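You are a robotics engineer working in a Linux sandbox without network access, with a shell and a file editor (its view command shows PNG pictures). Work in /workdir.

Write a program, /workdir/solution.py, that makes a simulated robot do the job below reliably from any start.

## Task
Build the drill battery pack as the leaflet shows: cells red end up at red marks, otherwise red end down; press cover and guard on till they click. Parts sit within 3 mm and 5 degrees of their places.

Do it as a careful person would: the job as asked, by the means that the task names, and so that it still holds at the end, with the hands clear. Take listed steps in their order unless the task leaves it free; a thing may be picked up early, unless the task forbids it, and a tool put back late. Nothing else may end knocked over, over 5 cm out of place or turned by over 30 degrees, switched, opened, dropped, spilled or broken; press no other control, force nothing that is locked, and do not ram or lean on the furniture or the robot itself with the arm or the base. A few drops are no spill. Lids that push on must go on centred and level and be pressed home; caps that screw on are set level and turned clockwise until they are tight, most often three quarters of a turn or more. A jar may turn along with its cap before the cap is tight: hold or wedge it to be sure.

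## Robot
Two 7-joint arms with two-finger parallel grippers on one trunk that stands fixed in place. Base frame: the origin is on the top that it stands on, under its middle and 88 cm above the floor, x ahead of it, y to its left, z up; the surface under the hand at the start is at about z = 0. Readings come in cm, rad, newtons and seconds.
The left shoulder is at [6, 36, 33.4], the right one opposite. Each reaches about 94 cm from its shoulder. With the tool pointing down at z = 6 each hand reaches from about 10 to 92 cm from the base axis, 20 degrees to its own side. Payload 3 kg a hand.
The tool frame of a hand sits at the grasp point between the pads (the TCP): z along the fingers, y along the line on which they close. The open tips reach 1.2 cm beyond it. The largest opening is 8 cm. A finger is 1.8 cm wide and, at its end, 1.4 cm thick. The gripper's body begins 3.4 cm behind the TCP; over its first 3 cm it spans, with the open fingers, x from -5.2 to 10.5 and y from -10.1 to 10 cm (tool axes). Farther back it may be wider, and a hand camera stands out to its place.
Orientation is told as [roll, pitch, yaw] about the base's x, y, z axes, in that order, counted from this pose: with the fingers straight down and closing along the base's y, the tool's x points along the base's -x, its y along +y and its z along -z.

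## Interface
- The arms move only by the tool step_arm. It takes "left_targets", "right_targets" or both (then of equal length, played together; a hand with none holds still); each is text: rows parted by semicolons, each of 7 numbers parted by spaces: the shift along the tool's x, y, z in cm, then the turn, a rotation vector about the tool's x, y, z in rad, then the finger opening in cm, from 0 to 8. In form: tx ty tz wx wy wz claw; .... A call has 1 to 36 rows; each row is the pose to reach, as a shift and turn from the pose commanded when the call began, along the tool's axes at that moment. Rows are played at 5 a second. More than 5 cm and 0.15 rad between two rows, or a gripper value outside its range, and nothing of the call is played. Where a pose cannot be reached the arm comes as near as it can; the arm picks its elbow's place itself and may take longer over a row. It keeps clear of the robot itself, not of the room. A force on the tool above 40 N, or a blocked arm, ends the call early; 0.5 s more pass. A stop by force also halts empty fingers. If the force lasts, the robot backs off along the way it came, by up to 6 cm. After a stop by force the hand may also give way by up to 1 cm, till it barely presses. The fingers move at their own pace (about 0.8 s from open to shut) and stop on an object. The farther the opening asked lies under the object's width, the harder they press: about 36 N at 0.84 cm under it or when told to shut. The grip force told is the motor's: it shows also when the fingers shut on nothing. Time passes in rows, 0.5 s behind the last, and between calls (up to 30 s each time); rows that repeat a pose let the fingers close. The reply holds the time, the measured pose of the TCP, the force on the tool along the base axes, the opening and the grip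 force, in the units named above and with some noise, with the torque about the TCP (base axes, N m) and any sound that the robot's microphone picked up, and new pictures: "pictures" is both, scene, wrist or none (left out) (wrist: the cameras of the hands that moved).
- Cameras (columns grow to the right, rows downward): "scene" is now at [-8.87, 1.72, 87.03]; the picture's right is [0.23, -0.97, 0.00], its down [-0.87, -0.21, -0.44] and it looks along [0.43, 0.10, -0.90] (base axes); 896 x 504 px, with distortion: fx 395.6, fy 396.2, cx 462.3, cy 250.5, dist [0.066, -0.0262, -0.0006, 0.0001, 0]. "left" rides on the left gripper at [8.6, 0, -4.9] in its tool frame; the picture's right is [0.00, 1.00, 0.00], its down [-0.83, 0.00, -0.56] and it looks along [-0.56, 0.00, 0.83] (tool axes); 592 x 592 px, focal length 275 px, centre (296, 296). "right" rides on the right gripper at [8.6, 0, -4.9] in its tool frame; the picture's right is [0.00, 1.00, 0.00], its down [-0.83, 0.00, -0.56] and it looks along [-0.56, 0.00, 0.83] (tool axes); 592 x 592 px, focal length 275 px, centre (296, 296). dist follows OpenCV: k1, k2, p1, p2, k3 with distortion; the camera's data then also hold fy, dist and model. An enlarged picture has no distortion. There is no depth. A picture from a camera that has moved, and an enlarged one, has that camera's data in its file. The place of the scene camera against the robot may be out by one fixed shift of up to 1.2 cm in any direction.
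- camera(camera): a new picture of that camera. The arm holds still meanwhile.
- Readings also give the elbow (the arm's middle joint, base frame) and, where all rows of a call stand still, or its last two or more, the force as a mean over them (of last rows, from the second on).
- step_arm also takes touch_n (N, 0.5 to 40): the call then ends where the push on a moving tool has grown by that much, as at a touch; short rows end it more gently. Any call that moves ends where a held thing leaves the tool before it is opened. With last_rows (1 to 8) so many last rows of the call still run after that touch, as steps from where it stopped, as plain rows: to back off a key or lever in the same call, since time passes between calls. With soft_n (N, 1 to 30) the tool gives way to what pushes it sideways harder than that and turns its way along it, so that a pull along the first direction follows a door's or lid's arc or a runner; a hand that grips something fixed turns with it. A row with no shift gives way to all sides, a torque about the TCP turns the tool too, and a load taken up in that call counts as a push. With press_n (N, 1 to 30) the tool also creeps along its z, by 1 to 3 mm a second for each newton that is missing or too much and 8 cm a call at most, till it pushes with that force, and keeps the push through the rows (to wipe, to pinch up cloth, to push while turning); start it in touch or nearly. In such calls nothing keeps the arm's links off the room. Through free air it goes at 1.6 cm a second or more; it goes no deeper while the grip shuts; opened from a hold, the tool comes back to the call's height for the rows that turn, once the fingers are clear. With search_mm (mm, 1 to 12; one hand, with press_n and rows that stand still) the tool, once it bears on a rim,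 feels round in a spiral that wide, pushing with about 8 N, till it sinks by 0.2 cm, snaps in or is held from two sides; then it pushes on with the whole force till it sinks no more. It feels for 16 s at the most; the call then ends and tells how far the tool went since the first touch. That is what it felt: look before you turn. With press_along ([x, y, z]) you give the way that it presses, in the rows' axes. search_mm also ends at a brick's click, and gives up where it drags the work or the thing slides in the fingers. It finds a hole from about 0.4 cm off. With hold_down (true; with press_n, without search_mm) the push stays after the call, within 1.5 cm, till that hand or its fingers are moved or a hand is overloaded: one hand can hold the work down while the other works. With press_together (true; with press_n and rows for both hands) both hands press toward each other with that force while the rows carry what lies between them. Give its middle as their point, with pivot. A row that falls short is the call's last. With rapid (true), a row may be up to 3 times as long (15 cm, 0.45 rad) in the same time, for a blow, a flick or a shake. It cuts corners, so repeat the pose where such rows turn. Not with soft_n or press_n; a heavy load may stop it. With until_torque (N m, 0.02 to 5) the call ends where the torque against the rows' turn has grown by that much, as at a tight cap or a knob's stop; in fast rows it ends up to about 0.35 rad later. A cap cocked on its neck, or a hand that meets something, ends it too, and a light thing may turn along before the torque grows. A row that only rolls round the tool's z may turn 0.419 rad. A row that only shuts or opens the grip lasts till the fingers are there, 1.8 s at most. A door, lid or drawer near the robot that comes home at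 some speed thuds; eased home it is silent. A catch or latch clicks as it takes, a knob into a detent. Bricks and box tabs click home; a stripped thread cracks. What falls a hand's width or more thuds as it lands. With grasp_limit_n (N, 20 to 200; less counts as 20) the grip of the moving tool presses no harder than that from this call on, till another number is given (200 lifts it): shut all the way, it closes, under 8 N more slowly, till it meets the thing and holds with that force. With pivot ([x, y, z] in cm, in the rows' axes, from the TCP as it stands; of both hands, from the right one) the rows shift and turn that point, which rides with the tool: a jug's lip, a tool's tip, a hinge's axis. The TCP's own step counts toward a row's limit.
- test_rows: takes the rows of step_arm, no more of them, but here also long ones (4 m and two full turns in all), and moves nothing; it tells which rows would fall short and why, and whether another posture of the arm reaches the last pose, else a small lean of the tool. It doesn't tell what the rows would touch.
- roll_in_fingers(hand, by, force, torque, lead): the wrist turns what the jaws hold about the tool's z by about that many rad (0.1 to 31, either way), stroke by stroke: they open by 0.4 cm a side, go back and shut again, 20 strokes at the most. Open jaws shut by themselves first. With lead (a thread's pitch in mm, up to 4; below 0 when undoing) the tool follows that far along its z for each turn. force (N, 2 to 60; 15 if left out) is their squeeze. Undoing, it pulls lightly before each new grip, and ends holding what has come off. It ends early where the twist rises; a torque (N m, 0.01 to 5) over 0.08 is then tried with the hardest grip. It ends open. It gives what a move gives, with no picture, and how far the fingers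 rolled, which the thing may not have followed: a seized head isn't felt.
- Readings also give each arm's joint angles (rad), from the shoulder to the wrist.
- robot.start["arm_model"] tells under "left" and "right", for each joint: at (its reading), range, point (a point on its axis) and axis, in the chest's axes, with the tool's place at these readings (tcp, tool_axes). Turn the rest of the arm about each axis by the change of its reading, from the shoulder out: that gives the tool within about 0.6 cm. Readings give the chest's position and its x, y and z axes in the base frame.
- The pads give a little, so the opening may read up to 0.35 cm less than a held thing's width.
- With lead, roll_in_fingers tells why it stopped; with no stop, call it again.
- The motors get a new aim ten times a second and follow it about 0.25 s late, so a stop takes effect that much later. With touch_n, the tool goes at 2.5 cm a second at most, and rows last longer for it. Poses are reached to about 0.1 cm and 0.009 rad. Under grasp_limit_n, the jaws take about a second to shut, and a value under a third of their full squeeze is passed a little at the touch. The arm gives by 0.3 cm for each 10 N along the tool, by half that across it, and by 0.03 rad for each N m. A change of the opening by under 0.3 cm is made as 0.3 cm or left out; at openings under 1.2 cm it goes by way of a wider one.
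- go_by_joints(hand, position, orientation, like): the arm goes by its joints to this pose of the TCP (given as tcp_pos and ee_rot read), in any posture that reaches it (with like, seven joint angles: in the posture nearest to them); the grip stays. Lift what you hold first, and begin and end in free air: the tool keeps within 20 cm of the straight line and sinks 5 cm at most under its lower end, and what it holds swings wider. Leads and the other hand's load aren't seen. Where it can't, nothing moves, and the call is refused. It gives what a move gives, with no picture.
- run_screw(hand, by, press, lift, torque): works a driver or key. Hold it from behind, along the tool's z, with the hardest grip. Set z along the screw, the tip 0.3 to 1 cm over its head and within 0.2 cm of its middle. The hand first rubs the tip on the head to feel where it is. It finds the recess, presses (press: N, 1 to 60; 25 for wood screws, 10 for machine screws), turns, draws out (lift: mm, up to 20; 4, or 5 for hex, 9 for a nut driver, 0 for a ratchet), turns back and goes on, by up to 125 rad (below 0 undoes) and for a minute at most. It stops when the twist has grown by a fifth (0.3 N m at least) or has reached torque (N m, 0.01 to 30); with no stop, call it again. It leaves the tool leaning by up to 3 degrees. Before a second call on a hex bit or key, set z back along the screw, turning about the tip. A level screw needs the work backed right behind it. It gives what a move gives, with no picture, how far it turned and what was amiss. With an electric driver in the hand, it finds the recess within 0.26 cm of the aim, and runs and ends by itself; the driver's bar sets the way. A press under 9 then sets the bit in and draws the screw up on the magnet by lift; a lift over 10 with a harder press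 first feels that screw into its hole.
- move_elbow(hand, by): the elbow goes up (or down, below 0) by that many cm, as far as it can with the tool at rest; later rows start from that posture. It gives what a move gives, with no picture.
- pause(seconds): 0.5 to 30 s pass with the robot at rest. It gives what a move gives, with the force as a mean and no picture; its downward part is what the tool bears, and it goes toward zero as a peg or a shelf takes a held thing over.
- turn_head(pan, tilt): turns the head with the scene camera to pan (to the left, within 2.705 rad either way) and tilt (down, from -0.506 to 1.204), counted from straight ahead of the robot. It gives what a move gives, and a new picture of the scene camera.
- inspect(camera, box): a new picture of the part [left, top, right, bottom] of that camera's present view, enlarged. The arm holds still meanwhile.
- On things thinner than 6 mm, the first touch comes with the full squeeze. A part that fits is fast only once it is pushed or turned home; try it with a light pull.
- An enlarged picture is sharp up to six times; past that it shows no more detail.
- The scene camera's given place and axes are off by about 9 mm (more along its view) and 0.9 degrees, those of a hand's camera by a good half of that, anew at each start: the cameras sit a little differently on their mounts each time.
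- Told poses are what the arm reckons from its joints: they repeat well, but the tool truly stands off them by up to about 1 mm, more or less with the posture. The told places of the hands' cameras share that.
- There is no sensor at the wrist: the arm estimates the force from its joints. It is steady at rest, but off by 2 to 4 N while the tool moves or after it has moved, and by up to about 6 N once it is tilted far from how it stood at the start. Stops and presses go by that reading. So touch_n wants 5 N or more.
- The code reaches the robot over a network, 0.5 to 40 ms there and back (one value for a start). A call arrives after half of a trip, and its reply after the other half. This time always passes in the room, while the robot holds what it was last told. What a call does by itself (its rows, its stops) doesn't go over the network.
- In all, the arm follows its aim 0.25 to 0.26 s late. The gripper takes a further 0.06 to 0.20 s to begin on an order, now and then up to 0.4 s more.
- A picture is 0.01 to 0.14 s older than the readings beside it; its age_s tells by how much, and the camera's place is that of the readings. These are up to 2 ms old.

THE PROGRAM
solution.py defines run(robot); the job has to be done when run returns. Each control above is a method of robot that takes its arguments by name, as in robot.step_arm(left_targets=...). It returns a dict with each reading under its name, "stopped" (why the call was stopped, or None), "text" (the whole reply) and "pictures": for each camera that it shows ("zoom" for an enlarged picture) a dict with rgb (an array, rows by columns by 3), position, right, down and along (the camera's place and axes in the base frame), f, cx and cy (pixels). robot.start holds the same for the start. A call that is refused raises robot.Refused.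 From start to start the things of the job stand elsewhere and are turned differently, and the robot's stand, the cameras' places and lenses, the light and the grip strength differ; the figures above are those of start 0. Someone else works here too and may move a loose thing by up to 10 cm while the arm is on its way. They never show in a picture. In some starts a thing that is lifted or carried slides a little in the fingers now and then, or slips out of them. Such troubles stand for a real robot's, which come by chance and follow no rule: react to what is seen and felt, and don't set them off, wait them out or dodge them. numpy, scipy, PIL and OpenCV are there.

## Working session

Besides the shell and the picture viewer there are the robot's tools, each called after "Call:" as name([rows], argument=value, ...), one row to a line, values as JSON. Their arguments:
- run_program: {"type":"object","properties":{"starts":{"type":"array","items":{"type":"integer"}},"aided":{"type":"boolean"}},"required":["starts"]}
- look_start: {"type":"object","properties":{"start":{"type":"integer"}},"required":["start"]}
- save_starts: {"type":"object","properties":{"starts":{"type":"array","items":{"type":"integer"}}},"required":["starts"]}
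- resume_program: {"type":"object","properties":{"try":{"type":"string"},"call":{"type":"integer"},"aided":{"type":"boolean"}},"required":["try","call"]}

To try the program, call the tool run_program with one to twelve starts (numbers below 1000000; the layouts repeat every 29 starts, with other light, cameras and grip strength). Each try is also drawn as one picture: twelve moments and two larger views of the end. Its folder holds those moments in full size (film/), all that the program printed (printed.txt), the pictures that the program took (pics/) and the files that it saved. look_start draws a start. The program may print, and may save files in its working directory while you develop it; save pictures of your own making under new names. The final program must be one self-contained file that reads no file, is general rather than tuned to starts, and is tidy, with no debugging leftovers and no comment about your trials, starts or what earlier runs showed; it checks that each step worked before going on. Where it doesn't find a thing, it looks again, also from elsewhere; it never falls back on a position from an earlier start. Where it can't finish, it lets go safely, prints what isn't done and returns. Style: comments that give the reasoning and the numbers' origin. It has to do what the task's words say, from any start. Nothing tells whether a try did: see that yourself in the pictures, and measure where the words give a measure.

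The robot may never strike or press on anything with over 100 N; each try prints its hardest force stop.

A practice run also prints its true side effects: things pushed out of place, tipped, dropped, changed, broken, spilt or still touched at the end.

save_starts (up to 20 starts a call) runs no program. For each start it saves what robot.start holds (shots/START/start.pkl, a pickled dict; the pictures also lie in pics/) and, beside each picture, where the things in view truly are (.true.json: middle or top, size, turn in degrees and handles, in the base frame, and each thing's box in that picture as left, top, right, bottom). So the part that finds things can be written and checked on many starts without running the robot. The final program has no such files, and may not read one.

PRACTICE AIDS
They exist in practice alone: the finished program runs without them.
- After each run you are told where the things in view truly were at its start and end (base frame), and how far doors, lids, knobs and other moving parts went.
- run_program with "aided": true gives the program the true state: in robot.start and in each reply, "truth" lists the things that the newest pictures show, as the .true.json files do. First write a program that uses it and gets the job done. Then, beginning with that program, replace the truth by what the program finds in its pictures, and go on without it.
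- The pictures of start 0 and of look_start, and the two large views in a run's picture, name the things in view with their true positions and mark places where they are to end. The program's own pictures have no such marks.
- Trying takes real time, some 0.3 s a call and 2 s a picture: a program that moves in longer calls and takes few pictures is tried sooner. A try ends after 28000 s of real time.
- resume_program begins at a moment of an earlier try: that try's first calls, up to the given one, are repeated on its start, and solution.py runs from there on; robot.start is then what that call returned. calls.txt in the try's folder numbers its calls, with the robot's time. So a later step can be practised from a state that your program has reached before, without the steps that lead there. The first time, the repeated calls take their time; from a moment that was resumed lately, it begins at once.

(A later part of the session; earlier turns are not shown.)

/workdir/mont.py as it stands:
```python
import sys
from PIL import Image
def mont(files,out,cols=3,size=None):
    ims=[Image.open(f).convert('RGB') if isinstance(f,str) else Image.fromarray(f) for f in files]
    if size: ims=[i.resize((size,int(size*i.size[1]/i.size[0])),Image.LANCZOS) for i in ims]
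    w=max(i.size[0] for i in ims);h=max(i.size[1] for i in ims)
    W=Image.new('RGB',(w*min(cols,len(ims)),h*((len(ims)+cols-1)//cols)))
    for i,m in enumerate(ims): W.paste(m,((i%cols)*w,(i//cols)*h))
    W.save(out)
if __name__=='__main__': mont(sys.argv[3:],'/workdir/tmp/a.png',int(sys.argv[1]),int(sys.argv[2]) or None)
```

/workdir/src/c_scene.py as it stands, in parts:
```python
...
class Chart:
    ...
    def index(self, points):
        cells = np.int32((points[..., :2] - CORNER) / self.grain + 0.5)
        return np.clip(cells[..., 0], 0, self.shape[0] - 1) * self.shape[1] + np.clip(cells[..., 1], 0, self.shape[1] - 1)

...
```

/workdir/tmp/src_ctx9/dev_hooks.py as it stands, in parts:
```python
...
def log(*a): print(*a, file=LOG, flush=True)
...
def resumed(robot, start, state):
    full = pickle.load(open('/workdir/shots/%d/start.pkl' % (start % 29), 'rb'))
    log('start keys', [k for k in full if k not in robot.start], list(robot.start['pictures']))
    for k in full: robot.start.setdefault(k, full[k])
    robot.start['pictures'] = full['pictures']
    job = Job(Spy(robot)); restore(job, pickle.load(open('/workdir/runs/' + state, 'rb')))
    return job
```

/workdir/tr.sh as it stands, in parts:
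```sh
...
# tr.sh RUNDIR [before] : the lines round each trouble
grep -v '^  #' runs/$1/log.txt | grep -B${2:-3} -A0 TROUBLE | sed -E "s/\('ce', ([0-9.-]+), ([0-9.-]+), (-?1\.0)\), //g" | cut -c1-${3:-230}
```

View /workdir/tmp/a.png

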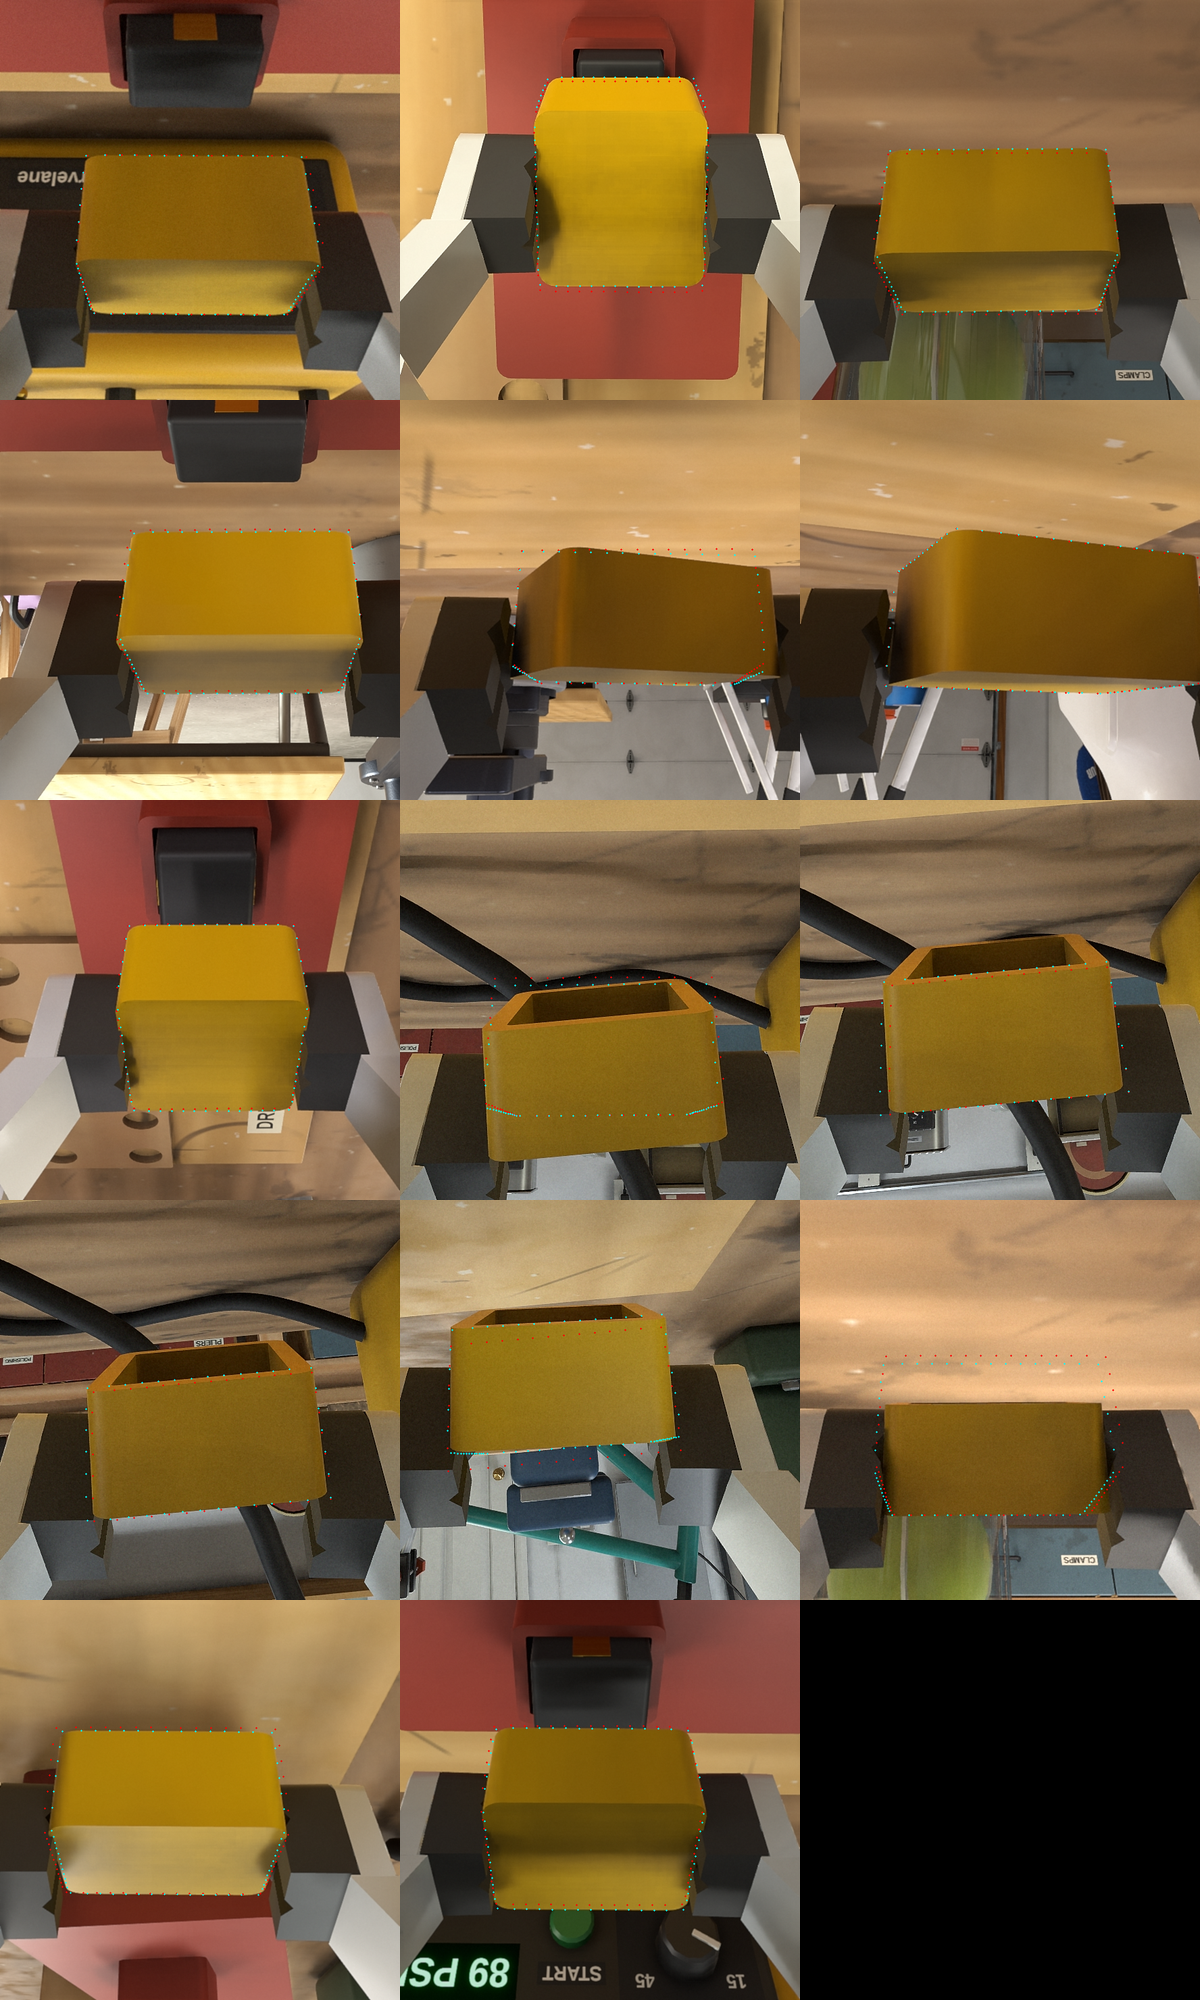

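```bash
cd /workdir && cat > pic.py <<'E'
# pic.py RUN N... : paths of the pictures taken by my calls N (log numbering)
import sys,re,glob
run='/workdir/runs/'+sys.argv[1]
calls=[int(m.group(1)) for m in re.finditer(r'^  #(\d+) (camera|inspect)',open(run+'/log.txt').read(),re.M)]
pics=[p for p in sorted(glob.glob(run+'/pics/*.png')) if '/000_' not in p]
print(' '.join(pics[calls.index(int(n))] for n in sys.argv[2:]))
E
python mont.py 3 560 $(python pic.py 033_start188 106 493) $(python pic.py 033_start177 52)
```

```text
(no output)
```

View /workdir/tmp/a.png

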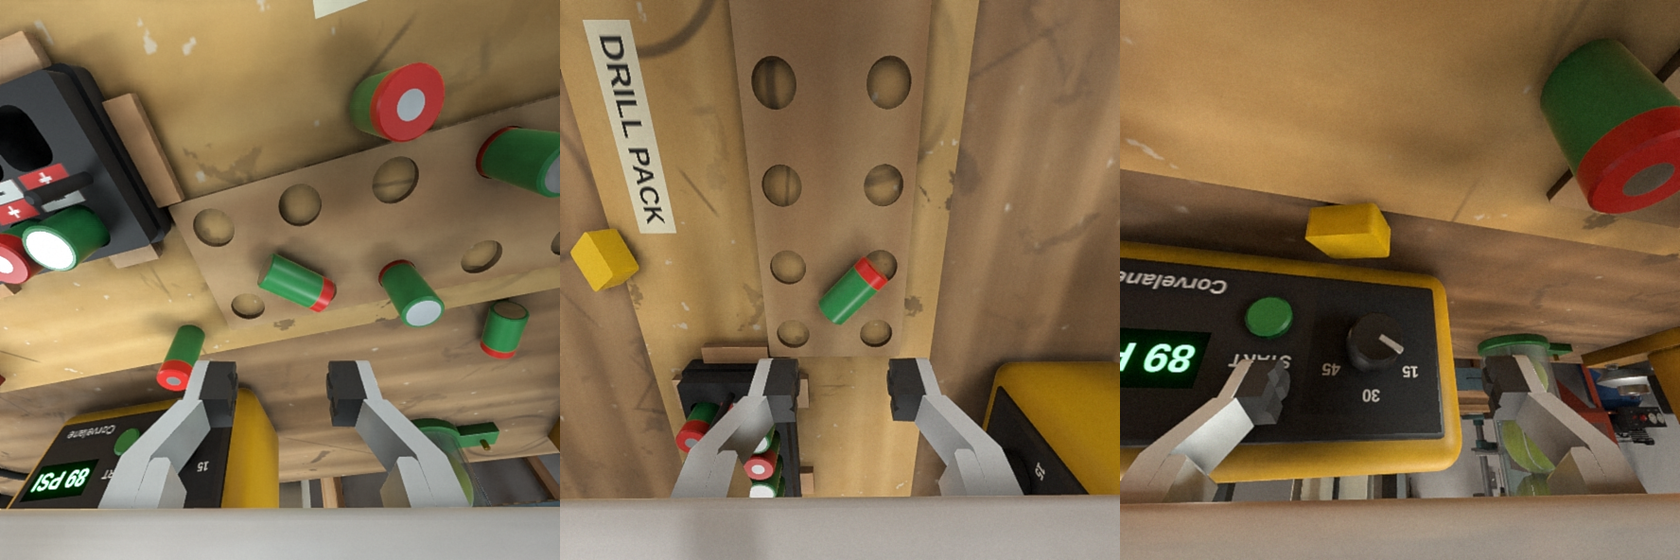

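```bash
cd /workdir && for r in 200 194 201 187; do echo == $r; grep -v '^  #' runs/033_start$r/log.txt | sed -E "s/\('ce', ([0-9.-]+), ([0-9.-]+), (-?1\.0)\), //g" | grep -E 'guard|TROUBLE|found|ASIDE' -A1 | grep -vE '^--|^STEP|cell \[|cells' | cut -c1-170 | head -42; done
```

```text
== 200
 found True [('co', 37.5, -17.0, 1.0), ('pl', 21.9, -6.6, 1.0), ('gu', 23.5, 26.5, 1.0), ('ce', 45.3, 15.3, -0.0), ('ce', 38.5, 29.3, -1.0)]
 ASIDE
  lowered 0.10 [ 0.018  0.036 -0.121  0.001 -0.    -0.004]
  go_by_joints REFUSED it found no way there; nothing moved right [32.3 34.5 16. ] [-0.    0.    1.06] [ 1.2  0.8 -0.   1.3  0.   1.1  0.2]
  refit 0.90 [-0.128  0.006  0.014] [0.001 0.001 0.004]
  go_by_joints REFUSED it found no way there; nothing moved right [25.7 15.7 16. ] [-0.    0.25 -1.57] [ 0.5  0.3  0.7  2.4 -0.2  0.3 -3.4]
  go_by_joints REFUSED it found no way there; nothing moved right [25.7 15.7 22. ] [-0.    0.25 -1.57] [ 0.2  0.2  1.   2.4 -0.1  0.5 -3.5]
  go_by_joints REFUSED it found no way there; nothing moved right [25.7 15.7 16. ] [-0.    0.25 -1.57] [ 0.5  0.3  0.7  2.4 -0.2  0.3 -3.4]
  go_by_joints REFUSED it found no way there; nothing moved right [25.7 15.7 22. ] [-0.    0.25 -1.57] [ 0.2  0.2  1.   2.4 -0.1  0.5 -3.5]
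  go_by_joints REFUSED it found no way there; nothing moved right [25.7 15.7 16. ] [-0.    0.25 -1.57] [ 0.5  0.3  0.7  2.4 -0.2  0.3 -3.4]
  go_by_joints REFUSED it found no way there; nothing moved right [25.7 15.7 22. ] [-0.    0.25 -1.57] [ 0.2  0.2  1.   2.4 -0.1  0.5 -3.5]
  held 0.87 (2) [ 0.297 -0.003 -0.212] [-0.002 -0.008 -0.001]
 TROUBLE there is no room to take the cell this way
 route 6.6 guard [23.5 26.5  1. ] [-0. -0.  1.] r c2.8 tilt0.25 yaw146 gap 2.6 -> r c0.6 tilt0.25 yaw-90
  refit 1.00 [-0.11  -0.002  0.009] [ 0.    -0.     0.004]
 ASIDE
 TROUBLE the guard slipped out of the right hand
 found True [('co', 37.3, -17.0, 1.0), ('pl', 21.8, -6.6, 1.0), ('gu', 52.5, 56.6, 1.0)]
 TROUBLE no hand can take the guard
 found True [('gu', 46.6, 53.7, 0.89)]
 TROUBLE no hand can take the guard
 found False []
 found False []
 TROUBLE there is no guard to be seen
 found False []
 found False []
 TROUBLE there is no guard to be seen
 found True [('gu', 31.7, 23.5, 1.0)]
 found True [('gu', 31.6, 23.4, 0.99)]
 route 5.7 guard [31.6 23.4  1.7] [0.1  0.13 0.99] r c1.0 tilt0.39 yaw91 gap 1.4 -> r c0.0 tilt0.25 yaw0
  refit 0.71 [ 0.021 -0.059 -0.002] [-0.01  -0.008 -0.059]
 ASIDE
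  lowered 0.19 [ 0.055 -0.075 -0.187 -0.002  0.    -0.001]
 route 1.2 guard [39.6 -9.9  1.1] [0. 0. 1.] r c0.6 tilt0.00 yaw90 gap 1.4 -> r c0.6 tilt0.00 yaw90
  refit 0.98 [-0.065 -0.027 -0.029] [-0.     0.001 -0.003]
== 194
 found True [('co', 37.5, -9.2, 1.0), ('pl', 21.7, -9.7, 1.0), ('gu', 44.3, 14.9, 0.97), ('ce', 46.3, 40.9, 0.0), ('ce', 46.2, 23.8, -0.0), ('ce', 32.3, 24.0, -1.0)]
 route 16.5 guard [44.3 14.9  0.7] [0.26 0.02 0.97] r c5.7 tilt0.53 yaw-16 gap 8 -> r c3.3 tilt0.53 yaw-90
  refit 1.00 [-0.288  0.072 -0.027] [-0.006 -0.008  0.003]
 TROUBLE there is no room to take the guard this way
 route 13.6 guard [44.  15.   0.6] [0.26 0.01 0.97] l c6.1 tilt0.35 yaw-22 gap 8 -> l c0.5 tilt0.35 yaw0
  refit 1.00 [ 0.247 -0.077 -0.019] [-0.011 -0.003  0.   ]
 TROUBLE there is no room to take the guard this way
 route 19.0 guard [44.2 14.9  0.6] [ 0.26 -0.    0.97] r c8.0 tilt0.45 yaw-16 gap 8 -> r c4.8 tilt0.45 yaw-90
  refit 1.00 [-0.208  0.068  0.021] [ 0.003  0.003 -0.001]
 ASIDE
  lowered 0.60 [-0.238  0.005 -0.549  0.005 -0.    -0.001]
 TROUBLE the right hand has no clear way
  held 0.98 (2) [-0.406 -0.141 -0.142] [-0.    -0.007 -0.007]
 route 1.9 guard [ 29.3 -26.4   0.6] [0. 0. 1.] l c0.7 tilt0.25 yaw90 gap 1.4 -> l c1.0 tilt0.25 yaw-90
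  refit 0.48 [ 0.044 -0.543 -0.007] [-0.    -0.    -0.006]
 TROUBLE the guard is not where it was
 found False []
 found False []
 TROUBLE there is no guard to be seen
 found True [('gu', 29.6, -27.1, 0.88)]
 found True [('gu', 29.6, -27.1, 0.88)]
 route 8.6 guard [ 29.6 -27.1   0.6] [ 0.07 -0.46  0.88] l c2.5 tilt0.00 yaw-16 gap 2.6 -> l c0.0 tilt0.00 yaw0
  refit 0.45 [-0.144  0.115 -0.182] [ 0.051 -0.045  0.104]
 TROUBLE the guard is not where it was
 found True [('gu', 29.6, -27.0, 0.88)]
 found True [('gu', 29.6, -27.0, 0.88)]
 route 8.4 guard [ 29.6 -27.    0.7] [ 0.07 -0.47  0.88] r c0.7 tilt0.65 yaw76 gap 2.6 -> r c0.1 tilt0.65 yaw0
  refit 0.68 [-0.382  0.173 -0.159] [0.031 0.064 0.167]
 ASIDE
  lowered 0.39 [ 0.235  0.023 -0.311  0.003  0.003 -0.004]
 route 0.8 guard [32.2 -8.4  1.3] [0. 0. 1.] r c0.2 tilt0.00 yaw91 gap 1.4 -> r c0.6 tilt0.00 yaw0
  refit 0.66 [-0.104 -0.205 -0.029] [-0.     0.    -0.001]
== 201
 found True [('co', 37.4, -9.3, 1.0), ('pl', 19.3, -7.8, 1.0), ('gu', 19.5, 28.2, 0.93), ('ce', 32.3, 23.9, -1.0)]
  go_by_joints REFUSED it found no way there; nothing moved right [32.3 29.2 16. ] [ 0.   -0.   -0.02] [ 1.2  0.7 -0.   1.6  0.   0.9  1.2]
  refit 0.90 [0.034 0.024 0.008] [ 0.001 -0.001  0.002]
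  go_by_joints REFUSED it found no way there; nothing moved right [32.3 34.4 16. ] [-0.   -0.   -2.12] [ 1.2  0.8 -0.   1.3  0.   1.1 -3. ]
  refit 0.92 [0.047 0.016 0.006] [-0.     0.001 -0.012]
 TROUBLE the cell is not where it was
 found False [('co', 37.4, -9.2, 1.0), ('pl', 19.3, -7.9, 1.0), ('ce', 32.3, 39.6, -1.0)]
 found True [('co', 37.4, -9.2, 1.0), ('pl', 19.3, -7.9, 1.0), ('gu', 19.5, 28.2, 0.93), ('ce', 32.3, 39.6, -1.0)]
 route 11.6 guard [19.5 28.2  0.6] [-0.36  0.01  0.93] r c3.3 tilt0.45 yaw175 gap 8 -> r c0.5 tilt0.45 yaw90
  refit 1.00 [ 0.104 -0.039  0.003] [0.006 0.014 0.03 ]
 ASIDE
  lowered 0.61 [-0.191 -0.03  -0.583 -0.003 -0.002 -0.001]
 route 0.7 guard [32.2 -8.5  1.5] [0. 0. 1.] r c0.1 tilt0.00 yaw-180 gap 1.4 -> r c0.6 tilt0.00 yaw180
  refit 0.45 [ 0.555 -0.066 -0.009] [0.    0.    0.029]
 TROUBLE the guard is not where it was
 found False []
 found False []
 TROUBLE there is no guard to be seen
 found True [('gu', 50.1, 53.9, 0.94)]
 found True [('gu', 32.1, -8.5, 0.95)]
 route 4.1 guard [32.1 -8.5  1. ] [ 0.3  -0.02  0.95] l c0.8 tilt0.07 yaw168 gap 1.4 -> l c0.0 tilt0.25 yaw-0
  refit 0.82 [ 0.058 -0.004 -0.167] [0.003 0.04  0.24 ]
 ASIDE
  lowered 0.29 [ 0.06  -0.    -0.289 -0.005  0.003 -0.002]
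 route 1.2 guard [26.2 -8.5  1.2] [-0.  0.  1.] r c0.5 tilt0.01 yaw90 gap 1.4 -> r c0.7 tilt0.00 yaw90
  refit 0.82 [ 0.326 -0.136 -0.031] [ 0.     0.001 -0.001]
== 187
 found True [('co', 37.4, -9.2, 1.0), ('pl', 23.5, -11.9, 1.0), ('gu', 42.9, 17.2, 1.0), ('ce', 36.7, 51.3, -0.0), ('ce', 30.2, 51.1, 0.0), ('ce', 32.3, 34.3, 1.0)]
 ASIDE
  lowered -0.06 [-0.045 -0.014  0.086  0.001 -0.    -0.002]
  go_by_joints REFUSED it found no way there; nothing moved right [32.3 34.3 16. ] [ 0.   -0.   -2.12] [ 1.2  0.8 -0.   1.3  0.   1.  -3. ]
  refit 0.89 [0.037 0.049 0.007] [ 0.     0.001 -0.002]
 TROUBLE there is no room to take the cell this way
 route 7.5 guard [42.9 17.2  1. ] [0. 0. 1.] r c2.4 tilt0.75 yaw-155 gap 1.4 -> r c1.5 tilt0.75 yaw-180
 TROUBLE the right hand has no clear way
 route 13.2 guard [42.9 17.2  1. ] [0. 0. 1.] l c6.3 tilt0.35 yaw-42 gap 2.6 -> l c0.4 tilt0.35 yaw0
  refit 1.00 [-0.02   0.002 -0.046] [-0.    -0.001  0.013]
 ASIDE
  lowered 0.09 [-0.016 -0.    -0.094  0.    -0.001  0.001]
 route 1.1 guard [26.2 -8.5  1. ] [-0.  0.  1.] r c0.5 tilt0.00 yaw-90 gap 1.4 -> r c0.6 tilt0.00 yaw0
  refit 0.45 [-0.051 -0.014 -0.002] [-0.    -0.    -0.006]
 TROUBLE the guard is not where it was
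 found False []
 found False []
 TROUBLE there is no guard to be seen
 found False []
 found False []
 TROUBLE there is no guard to be seen
 found True [('gu', 25.4, -8.5, 1.0)]
 found True [('gu', 25.5, -8.6, 1.0)]
 route 1.8 guard [25.5 -8.6  0.9] [-0.  0.  1.] l c0.6 tilt0.25 yaw5 gap 1.4 -> l c0.9 tilt0.25 yaw-90
  refit 0.95 [-0.032  0.036 -0.023] [-0.     0.    -0.074]
```

```bash
cd /workdir && wc -l src/*.py && ls runs | tail -15
```

```text
   125 src/a_base.py
   342 src/b_view.py
   250 src/c_scene.py
   219 src/d_arm.py
    21 src/dev_common.py
    89 src/dev_hooks.py
    33 src/dev_survey.py
     5 src/dev_sv2.py
    44 src/dev_x1.py
    24 src/dev_x10.py
    68 src/dev_x2.py
    31 src/dev_x3.py
    26 src/dev_x4.py
    19 src/dev_x5.py
    24 src/dev_x6.py
    23 src/dev_x7.py
    30 src/dev_x8.py
    39 src/dev_x9.py
   262 src/e_plan.py
   615 src/f_job.py
  2289 total
031_start3
031_start4
032_start3
033_start174
033_start175
033_start176
033_start177
033_start182
033_start187
033_start188
033_start193
033_start194
033_start200
033_start201
033_start202
```

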